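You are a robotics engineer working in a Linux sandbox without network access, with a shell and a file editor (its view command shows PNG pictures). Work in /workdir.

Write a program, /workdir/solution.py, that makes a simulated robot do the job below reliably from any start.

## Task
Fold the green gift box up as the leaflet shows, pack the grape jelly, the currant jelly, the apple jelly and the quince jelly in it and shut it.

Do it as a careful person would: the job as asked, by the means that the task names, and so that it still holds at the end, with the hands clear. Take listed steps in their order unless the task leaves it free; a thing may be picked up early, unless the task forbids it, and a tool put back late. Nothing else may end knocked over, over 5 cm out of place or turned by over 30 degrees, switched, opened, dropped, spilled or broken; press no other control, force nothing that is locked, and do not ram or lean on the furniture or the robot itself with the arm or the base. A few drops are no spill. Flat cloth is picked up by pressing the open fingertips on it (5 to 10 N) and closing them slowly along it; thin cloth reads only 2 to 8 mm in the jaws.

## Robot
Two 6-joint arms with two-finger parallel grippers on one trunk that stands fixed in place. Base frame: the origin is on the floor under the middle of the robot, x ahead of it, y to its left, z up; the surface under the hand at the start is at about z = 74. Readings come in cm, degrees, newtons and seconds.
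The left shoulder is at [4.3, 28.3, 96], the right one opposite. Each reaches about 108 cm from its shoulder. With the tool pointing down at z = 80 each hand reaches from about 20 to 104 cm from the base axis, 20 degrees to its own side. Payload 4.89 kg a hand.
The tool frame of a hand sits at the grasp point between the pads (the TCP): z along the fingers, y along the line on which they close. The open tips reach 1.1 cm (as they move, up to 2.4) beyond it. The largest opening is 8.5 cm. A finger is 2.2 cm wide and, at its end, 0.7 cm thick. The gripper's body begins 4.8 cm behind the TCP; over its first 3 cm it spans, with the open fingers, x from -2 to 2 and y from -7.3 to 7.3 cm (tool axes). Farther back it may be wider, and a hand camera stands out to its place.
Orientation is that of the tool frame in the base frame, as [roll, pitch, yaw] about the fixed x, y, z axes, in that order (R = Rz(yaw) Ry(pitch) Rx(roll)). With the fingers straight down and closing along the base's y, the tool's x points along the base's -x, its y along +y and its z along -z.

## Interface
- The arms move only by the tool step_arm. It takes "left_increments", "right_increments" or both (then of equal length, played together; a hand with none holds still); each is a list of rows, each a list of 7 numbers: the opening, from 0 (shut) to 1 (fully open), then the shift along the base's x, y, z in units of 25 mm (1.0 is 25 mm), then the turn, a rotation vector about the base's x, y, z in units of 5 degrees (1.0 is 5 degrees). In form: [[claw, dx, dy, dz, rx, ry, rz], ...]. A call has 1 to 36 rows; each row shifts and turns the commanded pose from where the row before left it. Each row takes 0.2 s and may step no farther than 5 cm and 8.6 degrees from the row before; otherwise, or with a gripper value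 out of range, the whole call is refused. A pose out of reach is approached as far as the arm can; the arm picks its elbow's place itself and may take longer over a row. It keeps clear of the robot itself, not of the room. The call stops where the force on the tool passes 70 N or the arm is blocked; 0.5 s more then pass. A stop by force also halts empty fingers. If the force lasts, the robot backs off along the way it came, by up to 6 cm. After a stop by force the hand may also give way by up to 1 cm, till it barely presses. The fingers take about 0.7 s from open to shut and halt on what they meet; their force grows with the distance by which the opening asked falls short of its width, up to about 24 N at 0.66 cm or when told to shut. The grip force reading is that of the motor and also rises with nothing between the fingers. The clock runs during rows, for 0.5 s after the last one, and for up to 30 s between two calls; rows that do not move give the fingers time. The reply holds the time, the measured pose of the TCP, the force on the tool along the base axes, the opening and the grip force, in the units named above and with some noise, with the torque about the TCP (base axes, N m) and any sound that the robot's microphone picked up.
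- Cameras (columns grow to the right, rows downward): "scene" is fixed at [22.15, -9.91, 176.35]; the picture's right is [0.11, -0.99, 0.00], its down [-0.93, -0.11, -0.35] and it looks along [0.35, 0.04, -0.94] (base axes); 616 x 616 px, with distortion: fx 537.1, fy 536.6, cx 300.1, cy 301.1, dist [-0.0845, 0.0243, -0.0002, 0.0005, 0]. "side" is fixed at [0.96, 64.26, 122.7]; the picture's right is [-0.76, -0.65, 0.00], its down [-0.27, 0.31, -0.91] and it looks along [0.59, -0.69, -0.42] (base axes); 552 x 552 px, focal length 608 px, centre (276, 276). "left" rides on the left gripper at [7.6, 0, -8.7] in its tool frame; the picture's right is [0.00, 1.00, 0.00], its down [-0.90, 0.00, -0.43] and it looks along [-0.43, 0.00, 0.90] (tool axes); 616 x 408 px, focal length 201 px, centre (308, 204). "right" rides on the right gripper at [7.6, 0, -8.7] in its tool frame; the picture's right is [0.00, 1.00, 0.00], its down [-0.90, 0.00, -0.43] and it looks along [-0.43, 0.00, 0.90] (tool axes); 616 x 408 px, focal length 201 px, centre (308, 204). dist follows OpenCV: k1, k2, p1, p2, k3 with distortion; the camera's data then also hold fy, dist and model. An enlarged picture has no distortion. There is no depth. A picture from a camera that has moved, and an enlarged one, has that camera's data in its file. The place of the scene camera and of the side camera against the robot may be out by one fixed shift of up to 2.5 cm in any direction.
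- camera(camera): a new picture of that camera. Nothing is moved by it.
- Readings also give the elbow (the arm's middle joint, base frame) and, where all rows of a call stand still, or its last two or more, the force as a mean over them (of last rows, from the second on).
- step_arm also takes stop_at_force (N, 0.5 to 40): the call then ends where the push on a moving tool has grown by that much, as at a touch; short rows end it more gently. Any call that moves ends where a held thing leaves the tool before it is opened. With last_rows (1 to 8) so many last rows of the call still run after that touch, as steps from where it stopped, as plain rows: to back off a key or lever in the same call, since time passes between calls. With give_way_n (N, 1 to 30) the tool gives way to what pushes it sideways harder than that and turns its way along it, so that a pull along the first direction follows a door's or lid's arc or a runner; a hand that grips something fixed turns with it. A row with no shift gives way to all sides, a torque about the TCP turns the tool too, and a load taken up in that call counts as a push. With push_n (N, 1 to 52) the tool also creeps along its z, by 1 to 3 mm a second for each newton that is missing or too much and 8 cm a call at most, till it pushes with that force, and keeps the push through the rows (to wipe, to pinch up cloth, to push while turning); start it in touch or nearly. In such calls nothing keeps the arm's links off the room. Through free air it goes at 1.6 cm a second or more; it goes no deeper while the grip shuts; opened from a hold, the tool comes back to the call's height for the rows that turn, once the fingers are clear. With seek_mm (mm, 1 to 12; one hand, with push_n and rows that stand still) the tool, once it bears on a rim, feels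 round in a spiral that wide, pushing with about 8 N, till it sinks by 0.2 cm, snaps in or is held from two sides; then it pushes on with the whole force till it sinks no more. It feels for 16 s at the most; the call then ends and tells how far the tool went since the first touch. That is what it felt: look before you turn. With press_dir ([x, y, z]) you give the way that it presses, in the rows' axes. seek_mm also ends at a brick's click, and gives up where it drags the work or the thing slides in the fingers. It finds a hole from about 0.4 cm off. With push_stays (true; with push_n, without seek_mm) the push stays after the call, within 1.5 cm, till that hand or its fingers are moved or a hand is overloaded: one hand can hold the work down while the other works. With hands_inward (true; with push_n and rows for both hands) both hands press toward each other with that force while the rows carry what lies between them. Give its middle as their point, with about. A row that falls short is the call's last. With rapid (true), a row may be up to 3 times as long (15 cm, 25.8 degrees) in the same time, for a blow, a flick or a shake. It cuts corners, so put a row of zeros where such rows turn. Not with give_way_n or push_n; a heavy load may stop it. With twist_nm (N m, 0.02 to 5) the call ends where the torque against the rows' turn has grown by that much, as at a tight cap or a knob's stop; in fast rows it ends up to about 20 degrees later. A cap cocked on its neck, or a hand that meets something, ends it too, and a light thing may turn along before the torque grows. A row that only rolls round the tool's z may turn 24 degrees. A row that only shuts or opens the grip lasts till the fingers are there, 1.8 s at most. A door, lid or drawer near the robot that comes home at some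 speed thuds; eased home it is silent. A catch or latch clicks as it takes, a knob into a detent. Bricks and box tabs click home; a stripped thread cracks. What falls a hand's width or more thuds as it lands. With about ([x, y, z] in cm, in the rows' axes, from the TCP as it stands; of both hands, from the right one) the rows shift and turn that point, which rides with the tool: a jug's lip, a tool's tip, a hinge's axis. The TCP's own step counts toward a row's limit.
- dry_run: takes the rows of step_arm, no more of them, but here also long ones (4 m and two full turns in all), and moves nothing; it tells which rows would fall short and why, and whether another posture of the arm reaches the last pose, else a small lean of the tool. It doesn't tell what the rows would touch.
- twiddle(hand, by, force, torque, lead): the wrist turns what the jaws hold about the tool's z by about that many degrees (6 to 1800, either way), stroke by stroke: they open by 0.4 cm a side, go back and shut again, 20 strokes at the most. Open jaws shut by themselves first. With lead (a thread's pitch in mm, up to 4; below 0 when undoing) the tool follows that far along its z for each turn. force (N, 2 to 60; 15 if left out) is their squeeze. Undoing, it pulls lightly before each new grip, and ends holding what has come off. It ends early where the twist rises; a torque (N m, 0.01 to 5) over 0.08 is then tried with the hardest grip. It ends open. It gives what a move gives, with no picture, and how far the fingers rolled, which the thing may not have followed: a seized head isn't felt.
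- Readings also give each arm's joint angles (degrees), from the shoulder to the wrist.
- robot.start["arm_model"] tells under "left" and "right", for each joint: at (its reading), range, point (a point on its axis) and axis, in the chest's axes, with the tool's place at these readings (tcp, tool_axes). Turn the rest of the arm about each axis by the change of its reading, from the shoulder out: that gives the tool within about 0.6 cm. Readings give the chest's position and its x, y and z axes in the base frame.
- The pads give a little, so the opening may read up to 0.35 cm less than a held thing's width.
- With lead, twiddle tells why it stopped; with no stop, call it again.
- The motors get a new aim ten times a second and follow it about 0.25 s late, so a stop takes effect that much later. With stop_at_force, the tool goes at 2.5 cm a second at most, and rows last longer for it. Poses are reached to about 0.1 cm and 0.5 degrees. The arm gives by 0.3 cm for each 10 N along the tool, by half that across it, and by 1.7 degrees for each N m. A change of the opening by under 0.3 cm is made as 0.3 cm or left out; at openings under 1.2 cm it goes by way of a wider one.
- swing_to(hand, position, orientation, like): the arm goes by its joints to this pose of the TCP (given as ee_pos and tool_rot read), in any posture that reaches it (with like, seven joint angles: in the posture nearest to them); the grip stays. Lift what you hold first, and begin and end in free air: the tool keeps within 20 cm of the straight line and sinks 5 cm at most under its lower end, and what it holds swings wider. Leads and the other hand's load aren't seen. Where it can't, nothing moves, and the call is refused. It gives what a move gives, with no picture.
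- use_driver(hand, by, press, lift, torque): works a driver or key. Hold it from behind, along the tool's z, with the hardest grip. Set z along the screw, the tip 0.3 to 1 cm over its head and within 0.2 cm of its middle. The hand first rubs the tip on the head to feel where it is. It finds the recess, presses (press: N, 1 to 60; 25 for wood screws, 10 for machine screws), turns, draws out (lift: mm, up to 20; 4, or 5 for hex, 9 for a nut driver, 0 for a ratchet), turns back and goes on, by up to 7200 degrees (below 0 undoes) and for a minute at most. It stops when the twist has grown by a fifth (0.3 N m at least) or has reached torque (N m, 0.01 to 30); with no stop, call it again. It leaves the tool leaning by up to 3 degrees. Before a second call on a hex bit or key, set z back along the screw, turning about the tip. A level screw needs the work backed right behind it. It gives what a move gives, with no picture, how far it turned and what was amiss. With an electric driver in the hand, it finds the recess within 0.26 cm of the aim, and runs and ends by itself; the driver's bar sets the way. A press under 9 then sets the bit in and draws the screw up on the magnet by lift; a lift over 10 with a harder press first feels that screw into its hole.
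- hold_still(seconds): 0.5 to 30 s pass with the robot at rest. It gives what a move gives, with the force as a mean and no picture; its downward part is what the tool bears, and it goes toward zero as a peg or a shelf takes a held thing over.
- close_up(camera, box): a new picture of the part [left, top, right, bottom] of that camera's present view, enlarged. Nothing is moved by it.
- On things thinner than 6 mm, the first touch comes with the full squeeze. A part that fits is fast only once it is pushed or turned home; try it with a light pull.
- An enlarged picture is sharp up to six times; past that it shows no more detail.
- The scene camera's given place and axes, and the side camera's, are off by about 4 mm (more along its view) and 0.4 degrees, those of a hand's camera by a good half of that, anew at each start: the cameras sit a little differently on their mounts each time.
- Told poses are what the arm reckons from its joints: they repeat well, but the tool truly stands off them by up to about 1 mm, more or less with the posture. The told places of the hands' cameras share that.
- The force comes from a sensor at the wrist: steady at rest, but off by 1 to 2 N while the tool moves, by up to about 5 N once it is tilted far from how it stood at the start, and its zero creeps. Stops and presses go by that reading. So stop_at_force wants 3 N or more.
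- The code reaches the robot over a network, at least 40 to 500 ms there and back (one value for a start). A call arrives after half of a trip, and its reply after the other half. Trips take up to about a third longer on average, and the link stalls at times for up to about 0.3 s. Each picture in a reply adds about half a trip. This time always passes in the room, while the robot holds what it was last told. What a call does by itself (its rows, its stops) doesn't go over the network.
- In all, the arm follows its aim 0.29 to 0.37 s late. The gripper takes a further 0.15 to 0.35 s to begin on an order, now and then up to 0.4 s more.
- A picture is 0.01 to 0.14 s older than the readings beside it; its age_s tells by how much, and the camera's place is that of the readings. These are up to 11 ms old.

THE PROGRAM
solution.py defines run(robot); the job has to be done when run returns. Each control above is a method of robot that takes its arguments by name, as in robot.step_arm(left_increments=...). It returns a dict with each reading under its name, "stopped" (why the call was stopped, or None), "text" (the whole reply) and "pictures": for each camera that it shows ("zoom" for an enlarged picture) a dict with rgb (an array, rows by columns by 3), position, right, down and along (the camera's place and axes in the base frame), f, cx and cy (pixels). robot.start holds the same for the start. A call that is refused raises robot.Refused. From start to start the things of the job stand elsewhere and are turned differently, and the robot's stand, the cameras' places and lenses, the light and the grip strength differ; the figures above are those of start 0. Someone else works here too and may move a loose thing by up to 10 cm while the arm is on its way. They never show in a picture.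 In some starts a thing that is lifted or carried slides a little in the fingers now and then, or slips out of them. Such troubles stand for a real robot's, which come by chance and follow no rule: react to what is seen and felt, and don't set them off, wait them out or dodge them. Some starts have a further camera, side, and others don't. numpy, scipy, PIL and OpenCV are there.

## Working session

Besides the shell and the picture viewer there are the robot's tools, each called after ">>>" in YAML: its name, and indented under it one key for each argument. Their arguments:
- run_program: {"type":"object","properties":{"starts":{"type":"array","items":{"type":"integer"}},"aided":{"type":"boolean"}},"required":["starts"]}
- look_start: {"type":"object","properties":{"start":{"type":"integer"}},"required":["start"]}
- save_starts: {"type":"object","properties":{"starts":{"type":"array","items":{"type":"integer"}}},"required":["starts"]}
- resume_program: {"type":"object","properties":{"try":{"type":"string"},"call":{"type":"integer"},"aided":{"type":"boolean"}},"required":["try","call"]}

Start 0 reads:
time: 0.0
left_ee_pos: [58.6, 22.14, 97.74]
left_tool_rot: [180.0, 0.0, 180.0]
left_ft_force: [0.0, 0.0, 0.0]
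left_wrist_torque: [0.0, 0.0, 0.0]
left_width: 8.53
left_gripper_force: 0.0
left_joint angles: [6.9, 11.8, 0.0, 101.8, 113.6, 90.0, 6.9]
left_elbow: [14.51, 40.3, 137.6]
right_ee_pos: [56.73, -27.62, 104.89]
right_tool_rot: [180.0, 0.0, -180.0]
right_ft_force: [0.0, 0.0, 0.0]
right_wrist_torque: [0.0, 0.0, 0.0]
right_width: 8.53
right_gripper_force: 0.0
right_joint angles: [1.1, 3.9, 0.0, 99.9, 103.8, 90.0, 1.1]
right_elbow: [8.9, -41.21, 138.4]
chest position: [-0.02, 0.01, 96.01]
chest axes: [[1.0, 0.0, 0.0], [0.0, 1.0, 0.0], [0.0, 0.0, 1.0]]
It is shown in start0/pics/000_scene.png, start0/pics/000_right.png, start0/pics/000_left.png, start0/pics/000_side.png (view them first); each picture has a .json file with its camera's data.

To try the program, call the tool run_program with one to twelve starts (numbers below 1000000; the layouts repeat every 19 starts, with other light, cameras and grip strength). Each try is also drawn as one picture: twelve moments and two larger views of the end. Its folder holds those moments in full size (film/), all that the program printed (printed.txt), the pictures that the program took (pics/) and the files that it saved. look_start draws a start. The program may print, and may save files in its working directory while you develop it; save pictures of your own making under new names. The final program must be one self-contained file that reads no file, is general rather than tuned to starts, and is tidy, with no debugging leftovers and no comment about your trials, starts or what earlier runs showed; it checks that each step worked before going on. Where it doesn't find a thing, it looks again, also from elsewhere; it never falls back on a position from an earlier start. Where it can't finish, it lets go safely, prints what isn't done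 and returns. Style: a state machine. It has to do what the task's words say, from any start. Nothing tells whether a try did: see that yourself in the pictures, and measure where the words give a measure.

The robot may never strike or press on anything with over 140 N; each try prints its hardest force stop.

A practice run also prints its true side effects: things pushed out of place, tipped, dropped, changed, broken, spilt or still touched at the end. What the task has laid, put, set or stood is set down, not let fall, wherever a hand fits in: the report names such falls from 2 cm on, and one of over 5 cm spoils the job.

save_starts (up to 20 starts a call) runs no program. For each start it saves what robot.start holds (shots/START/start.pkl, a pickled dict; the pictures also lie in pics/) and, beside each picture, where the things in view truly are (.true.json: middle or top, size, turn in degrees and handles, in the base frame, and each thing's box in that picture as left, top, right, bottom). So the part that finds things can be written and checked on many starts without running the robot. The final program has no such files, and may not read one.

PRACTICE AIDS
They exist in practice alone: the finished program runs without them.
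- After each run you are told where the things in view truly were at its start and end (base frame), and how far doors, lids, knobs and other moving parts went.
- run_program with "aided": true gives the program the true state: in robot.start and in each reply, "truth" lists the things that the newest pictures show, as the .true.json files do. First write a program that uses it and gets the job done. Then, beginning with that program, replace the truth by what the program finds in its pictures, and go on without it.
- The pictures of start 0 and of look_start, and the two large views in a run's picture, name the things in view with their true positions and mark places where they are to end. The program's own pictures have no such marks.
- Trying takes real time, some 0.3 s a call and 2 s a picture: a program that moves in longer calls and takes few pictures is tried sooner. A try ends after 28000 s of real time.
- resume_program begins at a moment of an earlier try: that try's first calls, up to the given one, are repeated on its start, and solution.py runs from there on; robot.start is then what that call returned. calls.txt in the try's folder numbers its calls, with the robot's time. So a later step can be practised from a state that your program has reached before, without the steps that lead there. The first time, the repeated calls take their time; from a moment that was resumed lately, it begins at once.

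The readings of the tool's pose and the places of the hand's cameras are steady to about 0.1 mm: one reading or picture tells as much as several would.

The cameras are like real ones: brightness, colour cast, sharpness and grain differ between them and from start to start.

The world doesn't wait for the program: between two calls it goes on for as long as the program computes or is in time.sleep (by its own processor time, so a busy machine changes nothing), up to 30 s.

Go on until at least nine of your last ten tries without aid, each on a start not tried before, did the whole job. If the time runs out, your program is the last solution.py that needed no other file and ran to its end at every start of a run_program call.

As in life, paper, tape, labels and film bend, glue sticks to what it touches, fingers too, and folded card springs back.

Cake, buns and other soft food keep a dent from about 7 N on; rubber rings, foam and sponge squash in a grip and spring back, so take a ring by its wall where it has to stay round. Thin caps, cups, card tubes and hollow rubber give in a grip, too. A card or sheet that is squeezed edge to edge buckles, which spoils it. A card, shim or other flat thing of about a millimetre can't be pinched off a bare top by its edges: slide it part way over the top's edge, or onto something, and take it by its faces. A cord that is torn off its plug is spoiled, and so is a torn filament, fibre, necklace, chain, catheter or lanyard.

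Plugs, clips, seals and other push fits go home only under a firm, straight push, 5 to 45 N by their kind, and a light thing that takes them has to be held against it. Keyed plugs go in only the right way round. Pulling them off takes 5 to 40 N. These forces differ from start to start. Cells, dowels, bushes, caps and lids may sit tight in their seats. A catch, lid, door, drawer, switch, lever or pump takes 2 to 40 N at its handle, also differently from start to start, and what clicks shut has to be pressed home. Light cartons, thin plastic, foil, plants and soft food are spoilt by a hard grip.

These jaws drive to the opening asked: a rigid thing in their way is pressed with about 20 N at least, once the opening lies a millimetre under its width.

```bash
cd /workdir; ls -laR . | head -50; cat start0/pics/*.json; nproc; free -g; python3 -V
```

```text
.:
total 16
drwxr-xr-x  4 agent agent 4096 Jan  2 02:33 .
drwxr-xr-x 22 root  root  4096 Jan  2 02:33 ..
drwxr-xr-x  2 agent agent 4096 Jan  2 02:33 pics
drwxr-xr-x  3 agent agent 4096 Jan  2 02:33 start0

./pics:
total 8
drwxr-xr-x 2 agent agent 4096 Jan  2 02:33 .
drwxr-xr-x 4 agent agent 4096 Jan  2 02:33 ..

./start0:
total 12
drwxr-xr-x 3 agent agent 4096 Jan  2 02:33 .
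drwxr-xr-x 4 agent agent 4096 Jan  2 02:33 ..
drwxr-xr-x 2 agent agent 4096 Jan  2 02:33 pics

./start0/pics:
total 1592
drwxr-xr-x 2 agent agent   4096 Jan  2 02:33 .
drwxr-xr-x 3 agent agent   4096 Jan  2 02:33 ..
-rw-r--r-- 1 agent agent    195 Jan  1  1970 000_left.json
-rw-r--r-- 1 agent agent 331265 Jan  1  1970 000_left.png
-rw-r--r-- 1 agent agent    191 Jan  1  1970 000_right.json
-rw-r--r-- 1 agent agent 331248 Jan  1  1970 000_right.png
-rw-r--r-- 1 agent agent    272 Jan  1  1970 000_scene.json
-rw-r--r-- 1 agent agent 467475 Jan  1  1970 000_scene.png
-rw-r--r-- 1 agent agent    195 Jan  1  1970 000_side.json
-rw-r--r-- 1 agent agent 468662 Jan  1  1970 000_side.png
{"position": [50.96, 22.13, 106.38], "right": [-0.0006, 1.0, -0.0009], "down": [0.9022, 0.0009, 0.4312], "along": [0.4312, -0.0006, -0.9022], "f": 201.0, "cx": 308.0, "cy": 204.0, "age_s": 0.037}{"position": [49.24, -27.69, 113.57], "right": [-0.0, 1.0, -0.0002], "down": [0.902, 0.0001, 0.4318], "along": [0.4318, -0.0002, -0.902], "f": 201.0, "cx": 308.0, "cy": 204.0, "age_s": 0.048}{"position": [22.15, -9.91, 176.35], "right": [0.1123, -0.9937, 0.0], "down": [-0.93, -0.1051, -0.3521], "along": [0.3499, 0.0395, -0.936], "f": 537.1, "cx": 300.1, "cy": 301.1, "fy": 536.6, "dist": [-0.0845, 0.0243, -0.0002, 0.0005, 0], "model": "radial", "age_s": 0.019}{"position": [0.96, 64.26, 122.7], "right": [-0.7567, -0.6538, 0.0], "down": [-0.2719, 0.3146, -0.9094], "along": [0.5946, -0.6881, -0.4158], "f": 608.4, "cx": 276.0, "cy": 276.0, "age_s": 0.046}2
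               total        used        free      shared  buff/cache   available
Mem:               3           0           3           0           0           3
Swap:              0           0           0
Python 3.13.15
```

View /workdir/start0/pics/000_scene.png

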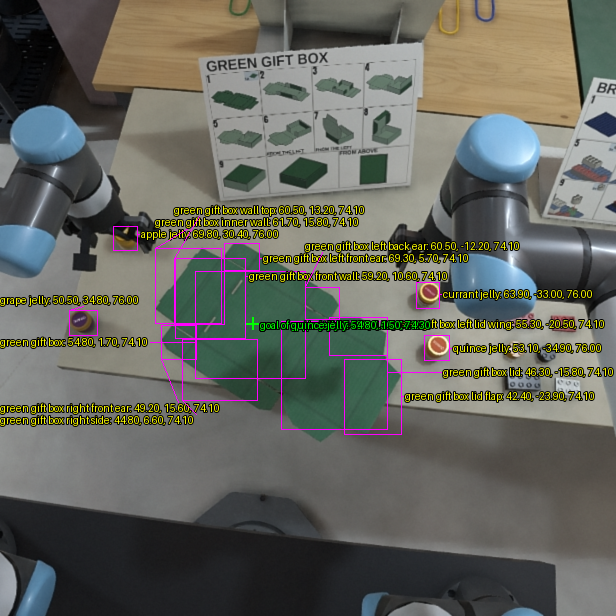

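View /workdir/start0/pics/000_right.png

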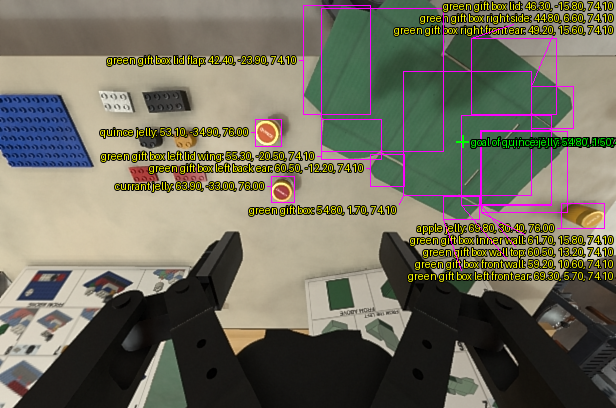

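View /workdir/start0/pics/000_left.png

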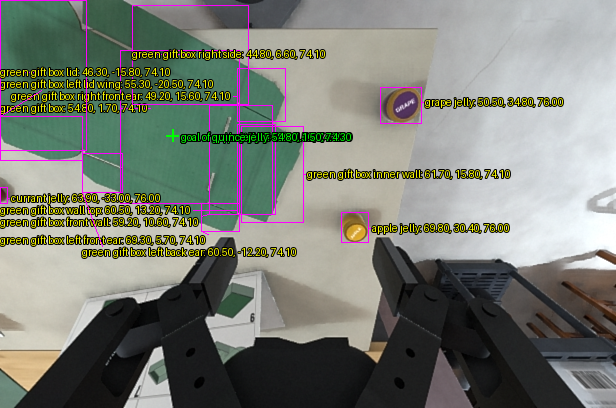

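View /workdir/start0/pics/000_side.png

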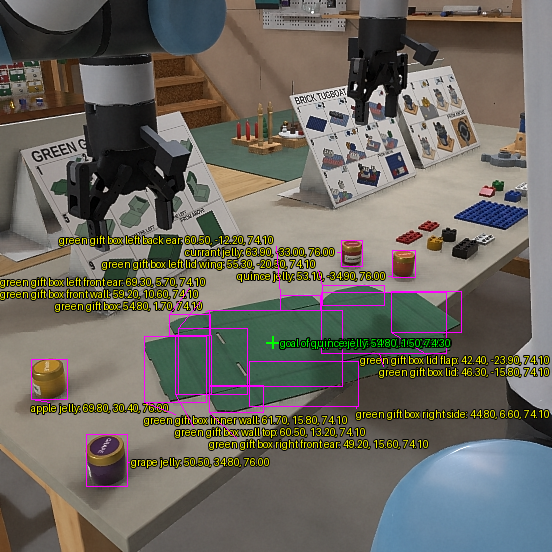

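>>> save_starts:
  starts: [0,1,2,3,4,5,6,7,8,9,10,11,12,13,14,15,16,17,18]

```text
shots/0: start.pkl, pics/000_scene.true.json, pics/000_right.true.json, pics/000_left.true.json, pics/000_side.true.json
shots/1: start.pkl, pics/000_scene.true.json, pics/000_right.true.json, pics/000_left.true.json, pics/000_side.true.json
shots/2: start.pkl, pics/000_scene.true.json, pics/000_right.true.json, pics/000_left.true.json, pics/000_side.true.json
shots/3: start.pkl, pics/000_scene.true.json, pics/000_right.true.json, pics/000_left.true.json, pics/000_side.true.json
shots/4: start.pkl, pics/000_scene.true.json, pics/000_right.true.json, pics/000_left.true.json, pics/000_side.true.json
shots/5: start.pkl, pics/000_scene.true.json, pics/000_right.true.json, pics/000_left.true.json, pics/000_side.true.json
shots/6: start.pkl, pics/000_scene.true.json, pics/000_right.true.json, pics/000_left.true.json, pics/000_side.true.json
shots/7: start.pkl, pics/000_scene.true.json, pics/000_right.true.json, pics/000_left.true.json, pics/000_side.true.json
shots/8: start.pkl, pics/000_scene.true.json, pics/000_right.true.json, pics/000_left.true.json, pics/000_side.true.json
shots/9: start.pkl, pics/000_scene.true.json, pics/000_right.true.json, pics/000_left.true.json, pics/000_side.true.json
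shots/10: start.pkl, pics/000_scene.true.json, pics/000_right.true.json, pics/000_left.true.json, pics/000_side.true.json
shots/11: start.pkl, pics/000_scene.true.json, pics/000_right.true.json, pics/000_left.true.json, pics/000_side.true.json
shots/12: start.pkl, pics/000_scene.true.json, pics/000_right.true.json, pics/000_left.true.json, pics/000_side.true.json
shots/13: start.pkl, pics/000_scene.true.json, pics/000_right.true.json, pics/000_left.true.json, pics/000_side.true.json
shots/14: start.pkl, pics/000_scene.true.json, pics/000_right.true.json, pics/000_left.true.json, pics/000_side.true.json
shots/15: start.pkl, pics/000_scene.true.json, pics/000_right.true.json, pics/000_left.true.json, pics/000_side.true.json
shots/16: start.pkl, pics/000_scene.true.json, pics/000_right.true.json, pics/000_left.true.json, pics/000_side.true.json
shots/17: start.pkl, pics/000_scene.true.json, pics/000_right.true.json, pics/000_left.true.json, pics/000_side.true.json
shots/18: start.pkl, pics/000_scene.true.json, pics/000_right.true.json, pics/000_left.true.json, pics/000_side.true.json
```

```bash
cd /workdir; cat > solution.py <<'EOF'
import numpy as np, cv2
def run(robot):
    print(robot.start.keys())
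    print(robot.start['text'])
    print(robot.start['arm_model'])
    print(robot.start.get('truth'))
    for i,b in enumerate([[190,30,430,210],[200,60,310,140],[300,50,420,130],[205,105,315,200],[305,100,420,195],[140,220,420,450]]):
        r = robot.close_up(camera='scene', box=b)
        print(r['text'])
        print({k:(v if k!='rgb' else v.shape) for k,v in r['pictures']['zoom'].items()})
EOF
```

```text
(no output)
```

>>> run_program:
  starts: [0]
  aided: true

```text
start 0: the program ran to its end; ended at 3 s after 6 calls; force stops 0; side effects: none; picture: runs/002_start0/film.png
truly, at the start (base frame, cm): green gift box middle [54.8, 1.7, 74.1], turned 154.0 degrees; grape jelly middle [50.5, 34.8, 76.0], turned 120.0 degrees; green gift box inside top [54.8, 1.5, 74.3], turned 154.0 degrees; currant jelly middle [63.9, -33.0, 76.0], turned -128.0 degrees; apple jelly middle [69.8, 30.4, 76.0], turned 148.0 degrees; quince jelly middle [53.1, -34.9, 76.0], turned 53.0 degrees; green gift box inner wall middle [61.7, 15.8, 74.1], turned to -0.0 degrees (shut 90.0, open 0.0); green gift box wall top middle [60.5, 13.2, 74.1], turned to -0.0 degrees (shut 90.0, open 0.0); green gift box right front ear middle [49.2, 15.6, 74.1], turned to -0.0 degrees (shut 90.0, open 0.0); green gift box front wall middle [59.2, 10.6, 74.1], turned to -0.0 degrees (shut 90.0, open 0.0); green gift box left front ear middle [69.3, 5.7, 74.1], turned to -0.0 degrees (shut 90.0, open 0.0); green gift box right side middle [44.8, 6.6, 74.1], turned to -0.0 degrees (shut 90.0, open 0.0); green gift box left lid wing middle [55.3, -20.5, 74.1], turned to 0.0 degrees (shut 90.0, open 0.0); green gift box lid flap middle [42.4, -23.9, 74.1], turned to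 0.0 degrees (shut 90.0, open 0.0); green gift box lid middle [46.3, -15.8, 74.1], turned to -0.0 degrees (shut 90.0, open 0.0); green gift box left back ear middle [60.5, -12.2, 74.1], turned to 0.0 degrees (shut 90.0, open 0.0)
truly, at the end (base frame, cm): green gift box middle [54.8, 1.7, 74.1], turned 154.0 degrees; grape jelly middle [50.5, 34.8, 76.0], turned 120.0 degrees; green gift box inside top [54.8, 1.5, 74.3], turned 154.0 degrees; currant jelly middle [63.9, -33.0, 76.0], turned -128.0 degrees; apple jelly middle [69.8, 30.4, 76.0], turned 148.0 degrees; quince jelly middle [53.1, -34.9, 76.0], turned 53.0 degrees; green gift box inner wall middle [61.7, 15.8, 74.1], turned to -0.0 degrees (shut 90.0, open 0.0); green gift box wall top middle [60.5, 13.2, 74.1], turned to -0.0 degrees (shut 90.0, open 0.0); green gift box right front ear middle [49.2, 15.6, 74.1], turned to -0.0 degrees (shut 90.0, open 0.0); green gift box front wall middle [59.2, 10.6, 74.1], turned to -0.0 degrees (shut 90.0, open 0.0); green gift box left front ear middle [69.3, 5.7, 74.1], turned to -0.0 degrees (shut 90.0, open 0.0); green gift box right side middle [44.8, 6.6, 74.1], turned to -0.0 degrees (shut 90.0, open 0.0); green gift box left lid wing middle [55.3, -20.5, 74.1], turned to 0.0 degrees (shut 90.0, open 0.0); green gift box lid flap middle [42.4, -23.9, 74.1], turned to 0.0 degrees (shut 90.0, open 0.0); green gift box lid middle [46.3, -15.8, 74.1], turned to -0.0 degrees (shut 90.0, open 0.0); green gift box left back ear middle [60.5, -12.2, 74.1], turned to 0.0 degrees (shut 90.0, open 0.0)
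truly, parts that move: green gift box inner wall turns from 90 (shut) to 0 (open) degrees: -0 at the start, -0 to -0 on the way, -0 at the end; green gift box wall top turns from 90 (shut) to 0 (open) degrees: -0 at the start, -0 to -0 on the way, -0 at the end; green gift box right front ear turns from 90 (shut) to 0 (open) degrees: -0 at the start, -0 to -0 on the way, -0 at the end; green gift box front wall turns from 90 (shut) to 0 (open) degrees: -0 at the start, -0 to -0 on the way, -0 at the end; green gift box left front ear turns from 90 (shut) to 0 (open) degrees: -0 at the start, -0 to -0 on the way, -0 at the end; green gift box right side turns from 90 (shut) to 0 (open) degrees: -0 at the start, -0 to -0 on the way, -0 at the end; green gift box left lid wing turns from 90 (shut) to 0 (open) degrees: 0 at the start, 0 to 0 on the way, 0 at the end; green gift box lid flap turns from 90 (shut) to 0 (open) degrees: 0 at the start, 0 to 0 on the way, 0 at the end
, 'pivot': [53.7, -19.4, 74.1], 'now': 0.0, 'shut_open': [90.0, 0.0]}, {'name': 'green gift box lid flap', 'centre': [42.4, -23.9, 74.1], 'handles': [[41.8, -25.1, 74.1]], 'moves': 'turns', 'axis': [-0.9, 0.44, 0.0], 'pivot': [43.3, -22.0, 74.1], 'now': 0.0, 'shut_open': [90.0, 0.0]}, {'name': 'green gift box lid', 'centre': [46.3, -15.8, 74.1], 'moves': 'turns', 'axis': [-0.9, 0.44, 0.0], 'pivot': [49.4, -9.6, 74.1], 'now': -0.0, 'shut_open': [90.0, 0.0]}, {'name': 'green gift box left back ear', 'centre': [60.5, -12.2, 74.1], 'handles': [[58.7, -13.7, 74.1]], 'moves': 'turns', 'axis': [-0.9, 0.44, 0.0], 'pivot': [61.9, -9.6, 74.1], 'now': 0.0, 'shut_open': [90.0, 0.0]}]
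2.50 times; it has an f, cx and cy of its own
{'position': array([ 22.15,  -9.91, 176.35]), 'right': array([ 0.1123, -0.9937,  0.    ]), 'down': array([-0.93  , -0.1051, -0.3521]), 'along': array([ 0.3499,  0.0395, -0.936 ]), 'f': 1345.0, 'cx': 282.6, 'cy': 770.8, 'age_s': 0.02, 'rgb': (616, 616, 3)}
5.49 times; it has an f, cx and cy of its own
{'position': array([ 22.15,  -9.91, 176.35]), 'right': array([ 0.1123, -0.9937,  0.    ]), 'down': array([-0.93  , -0.1051, -0.3521]), 'along': array([ 0.3499,  0.0395, -0.936 ]), 'f': 2950.9, 'cx': 561.0, 'cy': 1430.3, 'age_s': 0.041, 'rgb': (616, 616, 3)}
5.02 times; it has an f, cx and cy of its own
{'position': array([ 22.15,  -9.91, 176.35]), 'right': array([ 0.1123, -0.9937,  0.    ]), 'down': array([-0.93  , -0.1051, -0.3521]), 'along': array([ 0.3499,  0.0395, -0.936 ]), 'f': 2697.6, 'cx': 0.8, 'cy': 1386.3, 'age_s': 0.032, 'rgb': (616, 616, 3)}
5.52 times; it has an f, cx and cy of its own
{'position': array([ 22.15,  -9.91, 176.35]), 'right': array([ 0.1123, -0.9937,  0.    ]), 'down': array([-0.93  , -0.1051, -0.3521]), 'along': array([ 0.3499,  0.0395, -0.936 ]), 'f': 2967.0, 'cx': 532.8, 'cy': 1138.0, 'age_s': 0.026, 'rgb': (616, 616, 3)}
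5.27 times; it has an f, cx and cy of its own
{'position': array([ 22.15,  -9.91, 176.35]), 'right': array([ 0.1123, -0.9937,  0.    ]), 'down': array([-0.93  , -0.1051, -0.3521]), 'along': array([ 0.3499,  0.0395, -0.936 ]), 'f': 2832.2, 'cx': -25.8, 'cy': 1127.8, 'age_s': 0.034, 'rgb': (616, 616, 3)}
2.17 times; it has an f, cx and cy of its own
{'position': array([ 22.15,  -9.91, 176.35]), 'right': array([ 0.1123, -0.9937,  0.    ]), 'down': array([-0.93  , -0.1051, -0.3521]), 'along': array([ 0.3499,  0.0395, -0.936 ]), 'f': 1166.4, 'cx': 352.7, 'cy': 232.7, 'age_s': 0.048, 'rgb': (616, 616, 3)}
```

```bash
cd /workdir; ls -R runs | head -40; cat runs/002_start0/calls.txt; cut -c1-3000 runs/002_start0/printed.txt | head -30; python3 - <<'EOF'
import json
for t in json.load(open('shots/0/pics/000_scene.true.json')): print(t)
EOF
```

```text
runs:
002_start0

runs/002_start0:
calls.txt
film
film.png
pics
printed.txt
solution.py

runs/002_start0/film:
00_0s.png
01_0s.png
02_0s.png
03_0s.png
04_0s.png
05_0s.png
06_3s.png
07_3s.png
08_3s.png
09_3s.png
10_3s.png
11_3s.png

runs/002_start0/pics:
000_left.json
000_left.png
000_right.json
000_right.png
000_scene.json
000_scene.png
000_side.json
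000_side.png
001_zoom.json
001_zoom.png
002_zoom.json
002_zoom.png
003_zoom.json
003_zoom.png
1 0.2 s close_up
2 0.7 s close_up
3 1.2 s close_up
4 1.7 s close_up
5 2.1 s close_up
6 2.6 s close_up
dict_keys(['stopped', 'text', 'time', 'left_ee_pos', 'left_tool_rot', 'left_ft_force', 'left_wrist_torque', 'left_width', 'left_gripper_force', 'left_joint angles', 'left_elbow', 'right_ee_pos', 'right_tool_rot', 'right_ft_force', 'right_wrist_torque', 'right_width', 'right_gripper_force', 'right_joint angles', 'right_elbow', 'chest position', 'chest axes', 'truth', 'pictures', 'arm_model'])
time: 0.0
left_ee_pos: [58.6, 22.14, 97.74]
left_tool_rot: [180.0, 0.0, 180.0]
left_ft_force: [0.0, 0.0, 0.0]
left_wrist_torque: [0.0, 0.0, 0.0]
left_width: 8.53
left_gripper_force: 0.0
left_joint angles: [6.9, 11.8, 0.0, 101.8, 113.6, 90.0, 6.9]
left_elbow: [14.51, 40.3, 137.6]
right_ee_pos: [56.73, -27.62, 104.89]
right_tool_rot: [180.0, 0.0, -180.0]
right_ft_force: [0.0, 0.0, 0.0]
right_wrist_torque: [0.0, 0.0, 0.0]
right_width: 8.53
right_gripper_force: 0.0
right_joint angles: [1.1, 3.9, 0.0, 99.9, 103.8, 90.0, 1.1]
right_elbow: [8.9, -41.21, 138.4]
chest position: [-0.02, 0.01, 96.01]
chest axes: [[1.0, 0.0, 0.0], [0.0, 1.0, 0.0], [0.0, 0.0, 1.0]]
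{'left': {'at': [6.91, 11.77, 0.0, 101.82, 113.6, 89.98, 6.92], 'range': [[-170.0, 170.0], [-95.0, 112.0], [0.0, 0.0], [2.0, 164.0], [-66.0, 273.0], [-170.0, 170.0], [-175.0, 175.0]], 'point': [[6.0, 42.0, 0.0], [4.34, 28.3, 0.0], [4.34, 28.3, 0.0], [14.52, 40.26, 41.61], [50.18, 35.94, 25.92], [48.65, 23.33, 25.92], [58.58, 22.12, 15.93]], 'axis': [[0.0, 0.0, -1.0], [0.1204, 0.9927, 0.0], [0.0, 0.0, 0.0], [0.1204, 0.9927, 0.0], [-0.1204, -0.9927, 0.0], [0.9927, -0.1204, 0.0003], [-0.0003, 0.0003, 1.0]], 'slides': [False, False, False, False, False, False, False], 'tcp': [58.59, 22.12, 1.72], 'tool_axes': [[-1.0, -0.0001, -0.0003], [-0.0001, 1.0, -0.0003], [0.0003, -0.0003, -1.0]]}, 'right': {'at': [1.08, 3.9, 0.0, 99.87, 103.81, 89.98, 1.1], 'range': [[-170.0, 170.0], [-95.0, 112.0], [0.0, 0.0], [2.0, 164.0], [-66.0, 273.0], [-170.0, 170.0], [-175.0, 175.0]], 'point': [[6.0, -42.0, 0.0], [5.74, -28.2, 0.0], [5.74, -28.2, 0.0], [8.88, -41.25, 42.4], [46.94, -40.53, 33.07], [46.7, -27.83, 33.07], [56.71, -27.64, 23.08]], 'axis': [[0.0, 0.0, 1.0], [-0.0188, 0.9998, 0.0], [0.0, 0.0, 0.0], [-0.0188, 0.9998, 0.0], [0.0188, -0.9998, 0.0], [-0.9998, -0.0188, -0.0007], [0.0007, 0.0004, -1.0]], 'slides': [False, False, False, False, False, False, False], 'tcp': [56.72, -27.64, 8.88], 'tool_axes': [[-1.0, 0.0005, -0.0007], [0.0005, 1.0, 0.0004], [0.0007, 0.0004, -1.0]]}}
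[{'name': 'green gift box', 'centre': [54.8, 1.7, 74.1], 'size': [17.3, 14.8, 0.3], 'yaw': 154.0, 'tilt': 0, 'foot_top_z': [74.0, 74.3]}, {'name': 'grape jelly', 'centre': [50.5, 34.8, 76.0], 'size': [4.1, 4.1, 4.0], 'yaw': 120.0, 'tilt': 0, 'foot_top_z': [74.0, 78.0]}, {'name': 'green gift box inside', 'top': [54.8, 1.5, 74.3], 'size': [14.6, 11.1], 'yaw': 154.0}, {'name': 'currant jelly', 'centre': [63.9, -33.0, 76.0], 'size': [4.1, 4.1, 4.0], 'yaw': -128.0, 'tilt': 0, 'foot_top_z': [74.0, 78.0]}, {'name': 'apple jelly', 'centre': [69.8, 30.4, 76.0], 'size': [4.1, 4.1, 4.0], 'yaw': 148.0, 'tilt': 0, 'foot_top_z': [74.0, 78.0]}, {'name': 'quince jelly', 'centre': [53.1, -34.9, 76.0], 'size': [4.1, 4.1, 4.0], 'yaw': 53.0, 'tilt': 0, 'foot_top_z': [74.0, 78.0]}, {'name': 'green gift box inner wall', 'centre': [61.7, 15.8, 74.1], 'handles': [[62.5, 17.3, 74.1]], 'moves': 'turns', 'axis': [0.9, -0.44, 0.0], 'pivot': [60.6, 13.5, 74.1], 'now': -0.0, 'shut_open': [90.0, 0.0]}, {'name': 'green gift box wall top', 'centre': [60.5, 13.2, 74.1], 'moves': 'turns', 'axis': [0.9, -0.44, 0.0], 'pivot': [60.3, 12.9, 74.1], 'now': -0.0, 'shut_open': [90.0, 0.0]}, {'name': 'green gift box right front ear', 'centre': [49.2, 15.6, 74.1], 'handles': [[50.6, 17.4, 74.1]], 'moves': 'turns', 'axis': [0.9, -0.44, 0.0], 'pivot': [47.8, 13.0, 74.1], 'now': -0.0, 'shut_open': [90.0, 0.0]}, {'name': 'green gift box front wall', 'centre': [59.2, 10.6, 74.1], 'moves': 'turns', 'axis': [0.9, -0.44, 0.0], 'pivot': [58.1, 8.3, 74.1], 'now': -0.0, 'shut_open': [90.0, 0.0]}, {'name': 'green gift box left front ear', 'centre': [69.3, 5.7, 74.1], 'handles': [[69.4, 8.2, 74.1]], 'moves': 'turns', 'axis': [0.9, -0.44, 0.0], 'pivot': [68.1, 3.1, 74.1], 'now': -0.0, 'shut_open': [90.0, 0.0]}, {'name': 'green gift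 box right side', 'centre': [44.8, 6.6, 74.1], 'moves': 'turns', 'axis': [0.44, 0.9, 0.0], 'pivot': [47.1, 5.5, 74.1], 'now': -0.0, 'shut_open': [90.0, 0.0]}, {'name': 'green gift box left lid wing', 'centre': [55.3, -20.5, 74.1], 'handles': [[56.2, -22.3, 74.1]], 'moves': 'turns', 'axis': [-0.44, -0.9, 0.0], 'pivot': [53.7, -19.4, 74.1], 'now': 0.0, 'shut_open': [90.0, 0.0]}, {'name': 'green gift box lid flap', 'centre': [42.4, -23.9, 74.1], 'handles': [[41.8, -25.1, 74.1]], 'moves': 'turns', 'axis': [-0.9, 0.44, 0.0], 'pivot': [43.3, -22.0, 74.1], 'now': 0.0, 'shut_open': [90.0, 0.0]}, {'name': 'green gift box lid', 'centre': [46.3, -15.8, 74.1], 'moves': 'turns', 'axis': [-0.9, 0.44, 0.0], 'pivot': [49.4, -9.6, 74.1], 'now': -0.0, 'shut_open': [90.0, 0.0]}, {'name': 'green gift box left back ear', 'centre': [60.5, -12.2, 74.1], 'handles': [[58.7, -13.7, 74.1]], 'moves': 'turns', 'axis': [-0.9, 0.44, 0.0], 'pivot': [61.9, -9.6, 74.1], 'now': 0.0, 'shut_open': [90.0, 0.0]}]
2.50 times; it has an f, cx and cy of its own
{'position': array([ 22.15,  -9.91, 176.35]), 'right': array([ 0.1123, -0.9937,  0.    ]), 'down': array([-0.93  , -0.1051, -0.3521]), 'along': array([ 0.3499,  0.0395, -0.936 ]), 'f': 1345.0, 'cx': 282.6, 'cy': 770.8, 'age_s': 0.02, 'rgb': (616, 616, 3)}
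5.49 times; it has an f, cx and cy of its own
{'position': array([ 22.15,  -9.91, 176.35]), 'right': array([ 0.1123, -0.9937,  0.    ]), 'down': array([-0.93  , -0.1051, -0.3521]), 'along': array([ 0.3499,  0.0395, -0.936 ]), 'f': 2950.9, 'cx': 561.0, 'cy': 1430.3, 'age_s': 0.041, 'rgb': (616, 616, 3)}
5.02 times; it has an f, cx and cy of its own
{'position': array([ 22.15,  -9.91, 176.35]), 'right': array([ 0.1123, -0.9937,  0.    ]), 'down': array([-0.93  , -0.1051, -0.3521]), 'along': array([ 0.3499,  0.0395, -0.936 ]), 'f': 2697.6, 'cx': 0.8, 'cy': 1386.3, 'age_s': 0.032, 'rgb': (616, 616, 3)}
5.52 times; it has an f, cx and cy of its own
{'position': array([ 22.15,  -9.91, 176.35]), 'right': array([ 0.1123, -0.9937,  0.    ]), 'down': array([-0.93  , -0.1051, -0.3521]), 'along': array([ 0.3499,  0.0395, -0.936 ]), 'f': 2967.0, 'cx': 532.8, 'cy': 1138.0, 'age_s': 0.026, 'rgb': (616, 616, 3)}
time_s
things
```

View /workdir/runs/002_start0/pics/001_zoom.png

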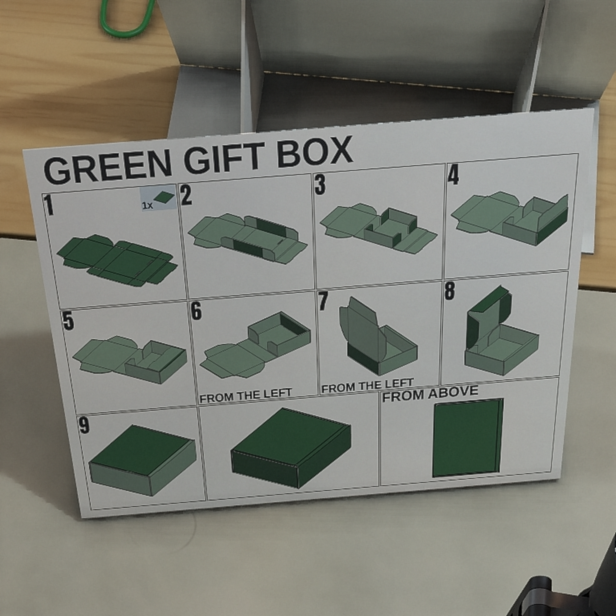

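View /workdir/runs/002_start0/pics/002_zoom.png

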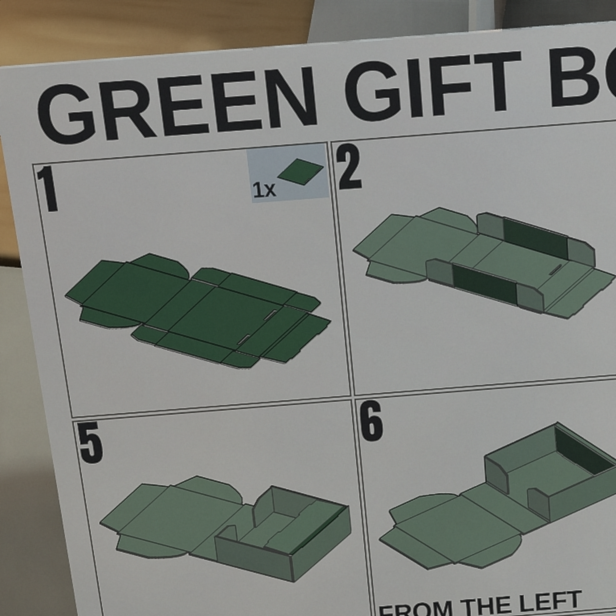

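View /workdir/runs/002_start0/pics/003_zoom.png

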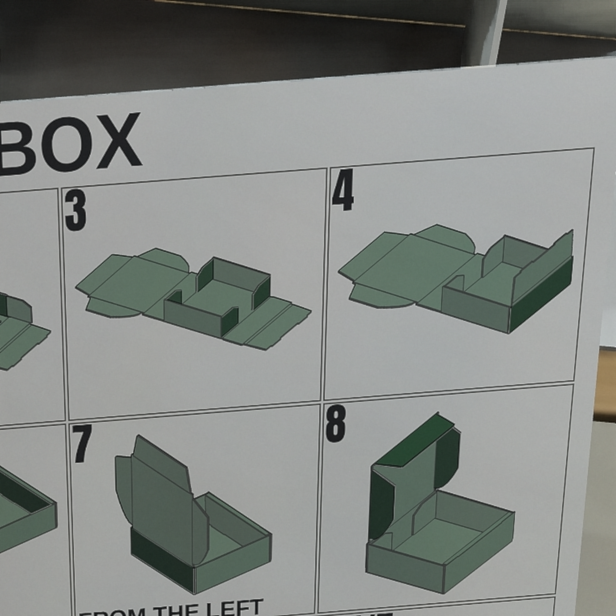

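```bash
cd /workdir; ls runs/002_start0/pics; cat shots/0/pics/000_scene.true.json | head -c 1500
```

```text
000_left.json
000_left.png
000_right.json
000_right.png
000_scene.json
000_scene.png
000_side.json
000_side.png
001_zoom.json
001_zoom.png
002_zoom.json
002_zoom.png
003_zoom.json
003_zoom.png
004_zoom.json
004_zoom.png
005_zoom.json
005_zoom.png
006_zoom.json
006_zoom.png
{"time_s": 0.0, "things": [{"name": "green gift box", "centre": [54.8, 1.7, 74.1], "size": [17.3, 14.8, 0.3], "yaw": 154.0, "tilt": 0, "foot_top_z": [74.0, 74.3], "box": [195, 271, 305, 378]}, {"name": "grape jelly", "centre": [50.5, 34.8, 76.0], "size": [4.1, 4.1, 4.0], "yaw": 120.0, "tilt": 0, "foot_top_z": [74.0, 78.0], "box": [69, 310, 97, 335]}, {"name": "green gift box inside", "top": [54.8, 1.5, 74.3], "size": [14.6, 11.1], "yaw": 154.0}, {"name": "currant jelly", "centre": [63.9, -33.0, 76.0], "size": [4.1, 4.1, 4.0], "yaw": -128.0, "tilt": 0, "foot_top_z": [74.0, 78.0], "box": [416, 282, 439, 308]}, {"name": "apple jelly", "centre": [69.8, 30.4, 76.0], "size": [4.1, 4.1, 4.0], "yaw": 148.0, "tilt": 0, "foot_top_z": [74.0, 78.0], "box": [113, 226, 137, 250]}, {"name": "quince jelly", "centre": [53.1, -34.9, 76.0], "size": [4.1, 4.1, 4.0], "yaw": 53.0, "tilt": 0, "foot_top_z": [74.0, 78.0], "box": [424, 335, 449, 360]}, {"name": "green gift box inner wall", "centre": [61.7, 15.8, 74.1], "handles": [[62.5, 17.3, 74.1]], "moves": "turns", "axis": [0.9, -0.44, 0.0], "pivot": [60.6, 13.5, 74.1], "now": -0.0, "shut_open": [90.0, 0.0], "box": [155, 248, 221, 323]}, {"name": "green gift box wall top", "centre": [60.5, 13.2, 74.1], "moves": "turns", "axis": [0.9, -0.44, 0.0], "pivot": [60.3, 12.9, 74.1], "now": -0.0, "shut_open": [90.0, 0.0], "box": [174, 258, 224, 324]}, {"name": "green gift box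 right front ear", "centre": [49.2, 15.6, 74.1], "handles": [[50.6, 17.4, 74.1]], 
```

View /workdir/runs/002_start0/pics/004_zoom.png

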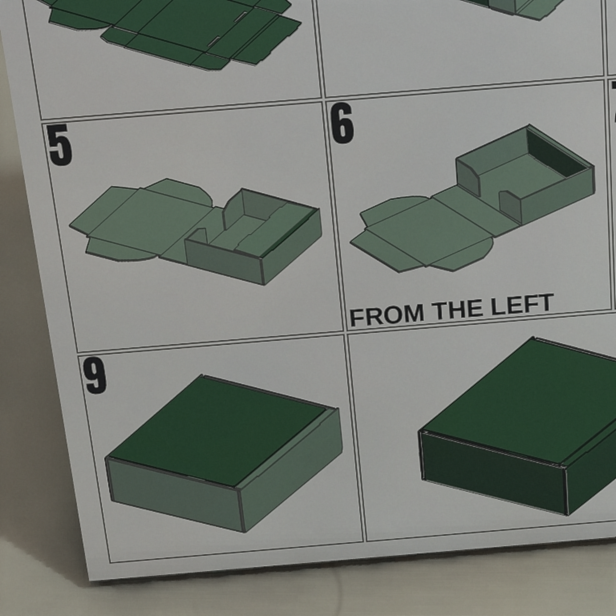

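View /workdir/runs/002_start0/pics/005_zoom.png

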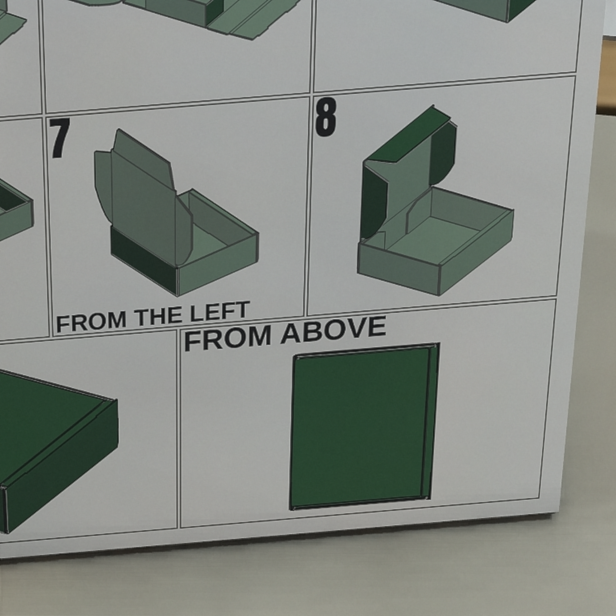

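View /workdir/runs/002_start0/pics/006_zoom.png

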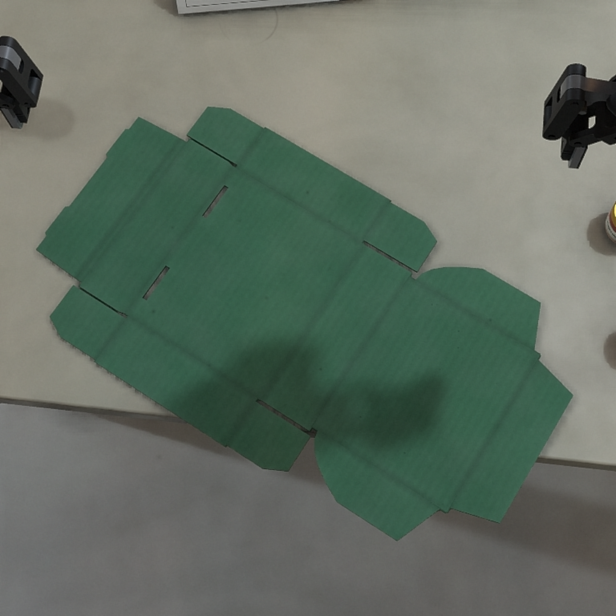

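```bash
cd /workdir; python3 - <<'EOF'
import json,pickle,numpy as np,cv2
ims=[]
for s in range(19):
    st=pickle.load(open(f'shots/{s}/start.pkl','rb'))
    T={}
    for c in st['pictures']:
        for t in json.load(open(f'shots/{s}/pics/000_{c}.true.json'))['things']: T[t['name']]=t
    b=[v for k,v in T.items() if k.endswith('gift box')]
    print(s,list(st['pictures']),[(x['name'],x['centre'],x['size'],x['yaw']) for x in b],[(k,v['centre'],v['size']) for k,v in T.items() if 'gift box' not in k], [ (v['size']) for k,v in T.items() if 'inside' in k])
    im=st['pictures']['scene']['rgb'][:,:,::-1].copy()
    im=cv2.resize(im,(400,400),interpolation=cv2.INTER_AREA)
    cv2.putText(im,str(s),(5,25),0,0.9,(0,255,255),2)
    ims.append(im)
ims.append(ims[0]*0)
cv2.imwrite('all.png',np.vstack([np.hstack(ims[i*5:i*5+5]) for i in range(4)]))
EOF
```

```text
0 ['scene', 'right', 'left', 'side'] [('green gift box', [54.8, 1.7, 74.1], [17.3, 14.8, 0.3], 154.0)] [('grape jelly', [50.5, 34.8, 76.0], [4.1, 4.1, 4.0]), ('currant jelly', [63.9, -33.0, 76.0], [4.1, 4.1, 4.0]), ('apple jelly', [69.8, 30.4, 76.0], [4.1, 4.1, 4.0]), ('quince jelly', [53.1, -34.9, 76.0], [4.1, 4.1, 4.0])] [[14.6, 11.1]]
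1 ['scene', 'right', 'left', 'side'] [('green gift box', [81.8, -10.3, 74.1], [17.3, 14.8, 0.3], 33.0)] [('grape jelly', [85.4, 23.2, 76.0], [4.1, 4.1, 4.0]), ('currant jelly', [64.3, -42.5, 76.0], [4.1, 4.1, 4.0]), ('apple jelly', [70.6, 26.6, 76.0], [4.1, 4.1, 4.0]), ('quince jelly', [81.4, -37.8, 76.0], [4.1, 4.1, 4.0]), ('yellow round brick', [69.6, -55.6, 75.2], [3.2, 3.2, 2.3]), ('black two-by-four brick', [63.3, -57.1, 75.2], [6.4, 3.2, 2.3]), ('red two-by-four building plate', [76.3, -56.9, 74.5], [6.4, 3.2, 1.1])] [[14.6, 11.1]]
2 ['scene', 'right', 'left', 'side'] [('green gift box', [78.5, 3.1, 74.1], [17.3, 14.8, 0.3], 167.0)] [('grape jelly', [78.2, 28.8, 76.0], [4.1, 4.1, 4.0]), ('currant jelly', [76.4, -33.8, 76.0], [4.1, 4.1, 4.0]), ('apple jelly', [64.5, 26.9, 76.0], [4.1, 4.1, 4.0]), ('quince jelly', [86.2, -31.6, 76.0], [4.1, 4.1, 4.0]), ('yellow round brick', [69.5, -50.7, 75.2], [3.2, 3.2, 2.3]), ('black two-by-four brick', [63.3, -52.2, 75.2], [6.4, 3.2, 2.3]), ('red two-by-four building plate', [76.3, -52.0, 74.5], [6.4, 3.2, 1.1]), ('black round brick', [69.5, -57.1, 75.2], [3.2, 3.2, 2.3])] [[14.6, 11.1]]
3 ['scene', 'right', 'left', 'side'] [('green gift box', [74.0, 2.8, 74.1], [17.3, 14.8, 0.3], 161.0)] [('grape jelly', [62.5, 32.4, 76.0], [4.1, 4.1, 4.0]), ('currant jelly', [60.5, -33.2, 76.0], [4.1, 4.1, 4.0]), ('apple jelly', [79.5, 31.0, 76.0], [4.1, 4.1, 4.0]), ('quince jelly', [77.5, -28.0, 76.0], [4.1, 4.1, 4.0])] [[14.6, 11.1]]
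4 ['scene', 'right', 'left', 'side'] [('green gift box', [69.5, -13.5, 74.1], [17.3, 14.8, 0.3], -11.0)] [('grape jelly', [61.7, 17.0, 76.0], [4.1, 4.1, 4.0]), ('currant jelly', [76.5, -46.6, 76.0], [4.1, 4.1, 4.0]), ('apple jelly', [79.6, 21.9, 76.0], [4.1, 4.1, 4.0]), ('quince jelly', [84.6, -35.2, 76.0], [4.1, 4.1, 4.0])] [[14.6, 11.1]]
5 ['scene', 'right', 'left', 'side'] [('green gift box', [66.6, 6.7, 74.1], [17.3, 14.8, 0.3], 168.0)] [('grape jelly', [78.2, 27.2, 76.0], [4.1, 4.1, 4.0]), ('currant jelly', [76.3, -39.0, 76.0], [4.1, 4.1, 4.0]), ('apple jelly', [53.6, 32.4, 76.0], [4.1, 4.1, 4.0]), ('quince jelly', [80.5, -25.4, 76.0], [4.1, 4.1, 4.0])] [[14.6, 11.1]]
6 ['scene', 'right', 'left', 'side'] [('green gift box', [63.9, 1.7, 74.1], [17.3, 14.8, 0.3], -169.0)] [('grape jelly', [59.6, 31.8, 76.0], [4.1, 4.1, 4.0]), ('currant jelly', [54.8, -32.3, 76.0], [4.1, 4.1, 4.0]), ('apple jelly', [82.9, 32.1, 76.0], [4.1, 4.1, 4.0]), ('quince jelly', [77.7, -35.2, 76.0], [4.1, 4.1, 4.0])] [[14.6, 11.1]]
7 ['scene', 'right', 'left', 'side'] [('green gift box', [80.3, -7.1, 74.1], [17.3, 14.8, 0.3], 178.0)] [('grape jelly', [76.3, 20.8, 76.0], [4.1, 4.1, 4.0]), ('currant jelly', [97.8, -37.5, 76.0], [4.1, 4.1, 4.0]), ('apple jelly', [76.8, 27.9, 76.0], [4.1, 4.1, 4.0]), ('quince jelly', [70.6, -43.0, 76.0], [4.1, 4.1, 4.0]), ('yellow round brick', [69.5, -55.7, 75.2], [3.2, 3.2, 2.3]), ('black two-by-four brick', [63.3, -57.2, 75.2], [6.4, 3.2, 2.3]), ('red two-by-four building plate', [76.3, -57.0, 74.5], [6.4, 3.2, 1.1]), ('black round brick', [69.5, -62.1, 75.2], [3.2, 3.2, 2.3])] [[14.6, 11.1]]
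8 ['scene', 'right', 'left', 'side'] [('green gift box', [68.6, 10.6, 74.1], [17.3, 14.8, 0.3], 157.0)] [('grape jelly', [69.8, 33.8, 76.0], [4.1, 4.1, 4.0]), ('currant jelly', [69.2, -35.4, 76.0], [4.1, 4.1, 4.0]), ('apple jelly', [87.3, 27.2, 76.0], [4.1, 4.1, 4.0]), ('quince jelly', [76.2, -31.2, 76.0], [4.1, 4.1, 4.0])] [[14.6, 11.1]]
9 ['scene', 'right', 'left', 'side'] [('green gift box', [74.7, -4.5, 74.1], [17.3, 14.8, 0.3], -177.0)] [('grape jelly', [65.4, 17.2, 76.0], [4.1, 4.1, 4.0]), ('currant jelly', [86.6, -45.1, 76.0], [4.1, 4.1, 4.0]), ('apple jelly', [78.8, 20.2, 76.0], [4.1, 4.1, 4.0]), ('quince jelly', [82.4, -37.7, 76.0], [4.1, 4.1, 4.0]), ('yellow round brick', [64.5, -60.7, 75.2], [3.2, 3.2, 2.3])] [[14.6, 11.1]]
10 ['scene', 'right', 'left', 'side'] [('green gift box', [68.7, 1.5, 74.1], [17.3, 14.8, 0.3], 148.0)] [('grape jelly', [58.2, 20.0, 76.0], [4.1, 4.1, 4.0]), ('currant jelly', [58.3, -40.8, 76.0], [4.1, 4.1, 4.0]), ('apple jelly', [74.7, 27.9, 76.0], [4.1, 4.1, 4.0]), ('quince jelly', [92.3, -27.9, 76.0], [4.1, 4.1, 4.0]), ('yellow round brick', [64.5, -50.7, 75.2], [3.2, 3.2, 2.3]), ('black two-by-four brick', [58.3, -52.2, 75.2], [6.4, 3.2, 2.3])] [[14.6, 11.1]]
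11 ['scene', 'right', 'left', 'side'] [('green gift box', [69.6, 3.4, 74.1], [17.3, 14.8, 0.3], -156.0)] [('grape jelly', [84.3, 20.5, 76.0], [4.1, 4.1, 4.0]), ('currant jelly', [67.0, -33.1, 76.0], [4.1, 4.1, 4.0]), ('apple jelly', [87.1, 29.7, 76.0], [4.1, 4.1, 4.0]), ('quince jelly', [87.2, -39.0, 76.0], [4.1, 4.1, 4.0]), ('yellow round brick', [64.5, -50.7, 75.2], [3.2, 3.2, 2.3])] [[14.6, 11.1]]
12 ['scene', 'right', 'left', 'side'] [('green gift box', [74.2, -6.1, 74.1], [17.3, 14.8, 0.3], 8.0)] [('grape jelly', [81.2, 25.9, 76.0], [4.1, 4.1, 4.0]), ('currant jelly', [68.2, -37.3, 76.0], [4.1, 4.1, 4.0]), ('apple jelly', [88.8, 22.6, 76.0], [4.1, 4.1, 4.0]), ('quince jelly', [87.4, -46.5, 76.0], [4.1, 4.1, 4.0]), ('black two-by-four brick', [68.3, -57.2, 75.2], [6.4, 3.2, 2.3])] [[14.6, 11.1]]
13 ['scene', 'right', 'left', 'side'] [('green gift box', [73.9, 6.4, 74.1], [17.3, 14.8, 0.3], 164.0)] [('grape jelly', [78.6, 40.6, 76.0], [4.1, 4.1, 4.0]), ('currant jelly', [94.4, -14.8, 76.0], [4.1, 4.1, 4.0]), ('apple jelly', [84.5, 39.7, 76.0], [4.1, 4.1, 4.0]), ('quince jelly', [84.7, -21.5, 76.0], [4.1, 4.1, 4.0]), ('yellow round brick', [69.5, -40.7, 75.2], [3.2, 3.2, 2.3]), ('black two-by-four brick', [63.3, -42.2, 75.2], [6.4, 3.2, 2.3])] [[14.6, 11.1]]
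14 ['scene', 'right', 'left', 'side'] [('green gift box', [67.3, 1.4, 74.1], [17.3, 14.8, 0.3], -150.0)] [('grape jelly', [53.6, 31.1, 76.0], [4.1, 4.1, 4.0]), ('currant jelly', [57.2, -17.7, 76.0], [4.1, 4.1, 4.0]), ('apple jelly', [71.0, 36.5, 76.0], [4.1, 4.1, 4.0]), ('quince jelly', [73.8, -28.8, 76.0], [4.1, 4.1, 4.0]), ('yellow round brick', [59.5, -40.7, 75.2], [3.2, 3.2, 2.3]), ('black two-by-four brick', [53.3, -42.2, 75.2], [6.4, 3.2, 2.3])] [[14.6, 11.1]]
15 ['scene', 'right', 'left', 'side'] [('green gift box', [65.7, -13.9, 74.1], [17.3, 14.8, 0.3], 24.0)] [('grape jelly', [57.8, 28.6, 76.0], [4.1, 4.1, 4.0]), ('currant jelly', [76.3, -45.3, 76.0], [4.1, 4.1, 4.0]), ('apple jelly', [72.3, 27.8, 76.0], [4.1, 4.1, 4.0]), ('quince jelly', [67.6, -37.9, 76.0], [4.1, 4.1, 4.0])] [[14.6, 11.1]]
16 ['scene', 'right', 'left', 'side'] [('green gift box', [69.9, 5.2, 74.1], [17.3, 14.8, 0.3], -149.0)] [('grape jelly', [62.6, 25.8, 76.0], [4.1, 4.1, 4.0]), ('currant jelly', [69.0, -34.5, 76.0], [4.1, 4.1, 4.0]), ('apple jelly', [72.2, 31.1, 76.0], [4.1, 4.1, 4.0]), ('quince jelly', [92.0, -27.2, 76.0], [4.1, 4.1, 4.0])] [[14.6, 11.1]]
17 ['scene', 'right', 'left', 'side'] [('green gift box', [65.4, -2.4, 74.1], [17.3, 14.8, 0.3], 35.0)] [('grape jelly', [56.8, 30.1, 76.0], [4.1, 4.1, 4.0]), ('currant jelly', [86.1, -38.5, 76.0], [4.1, 4.1, 4.0]), ('apple jelly', [76.1, 29.6, 76.0], [4.1, 4.1, 4.0]), ('quince jelly', [66.0, -38.2, 76.0], [4.1, 4.1, 4.0])] [[14.6, 11.1]]
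18 ['scene', 'right', 'left', 'side'] [('green gift box', [72.9, -10.2, 74.1], [17.3, 14.8, 0.3], 48.0)] [('grape jelly', [57.2, 24.2, 76.0], [4.1, 4.1, 4.0]), ('currant jelly', [58.4, -41.7, 76.0], [4.1, 4.1, 4.0]), ('apple jelly', [75.4, 17.8, 76.0], [4.1, 4.1, 4.0]), ('quince jelly', [88.2, -51.5, 76.0], [4.1, 4.1, 4.0])] [[14.6, 11.1]]
```

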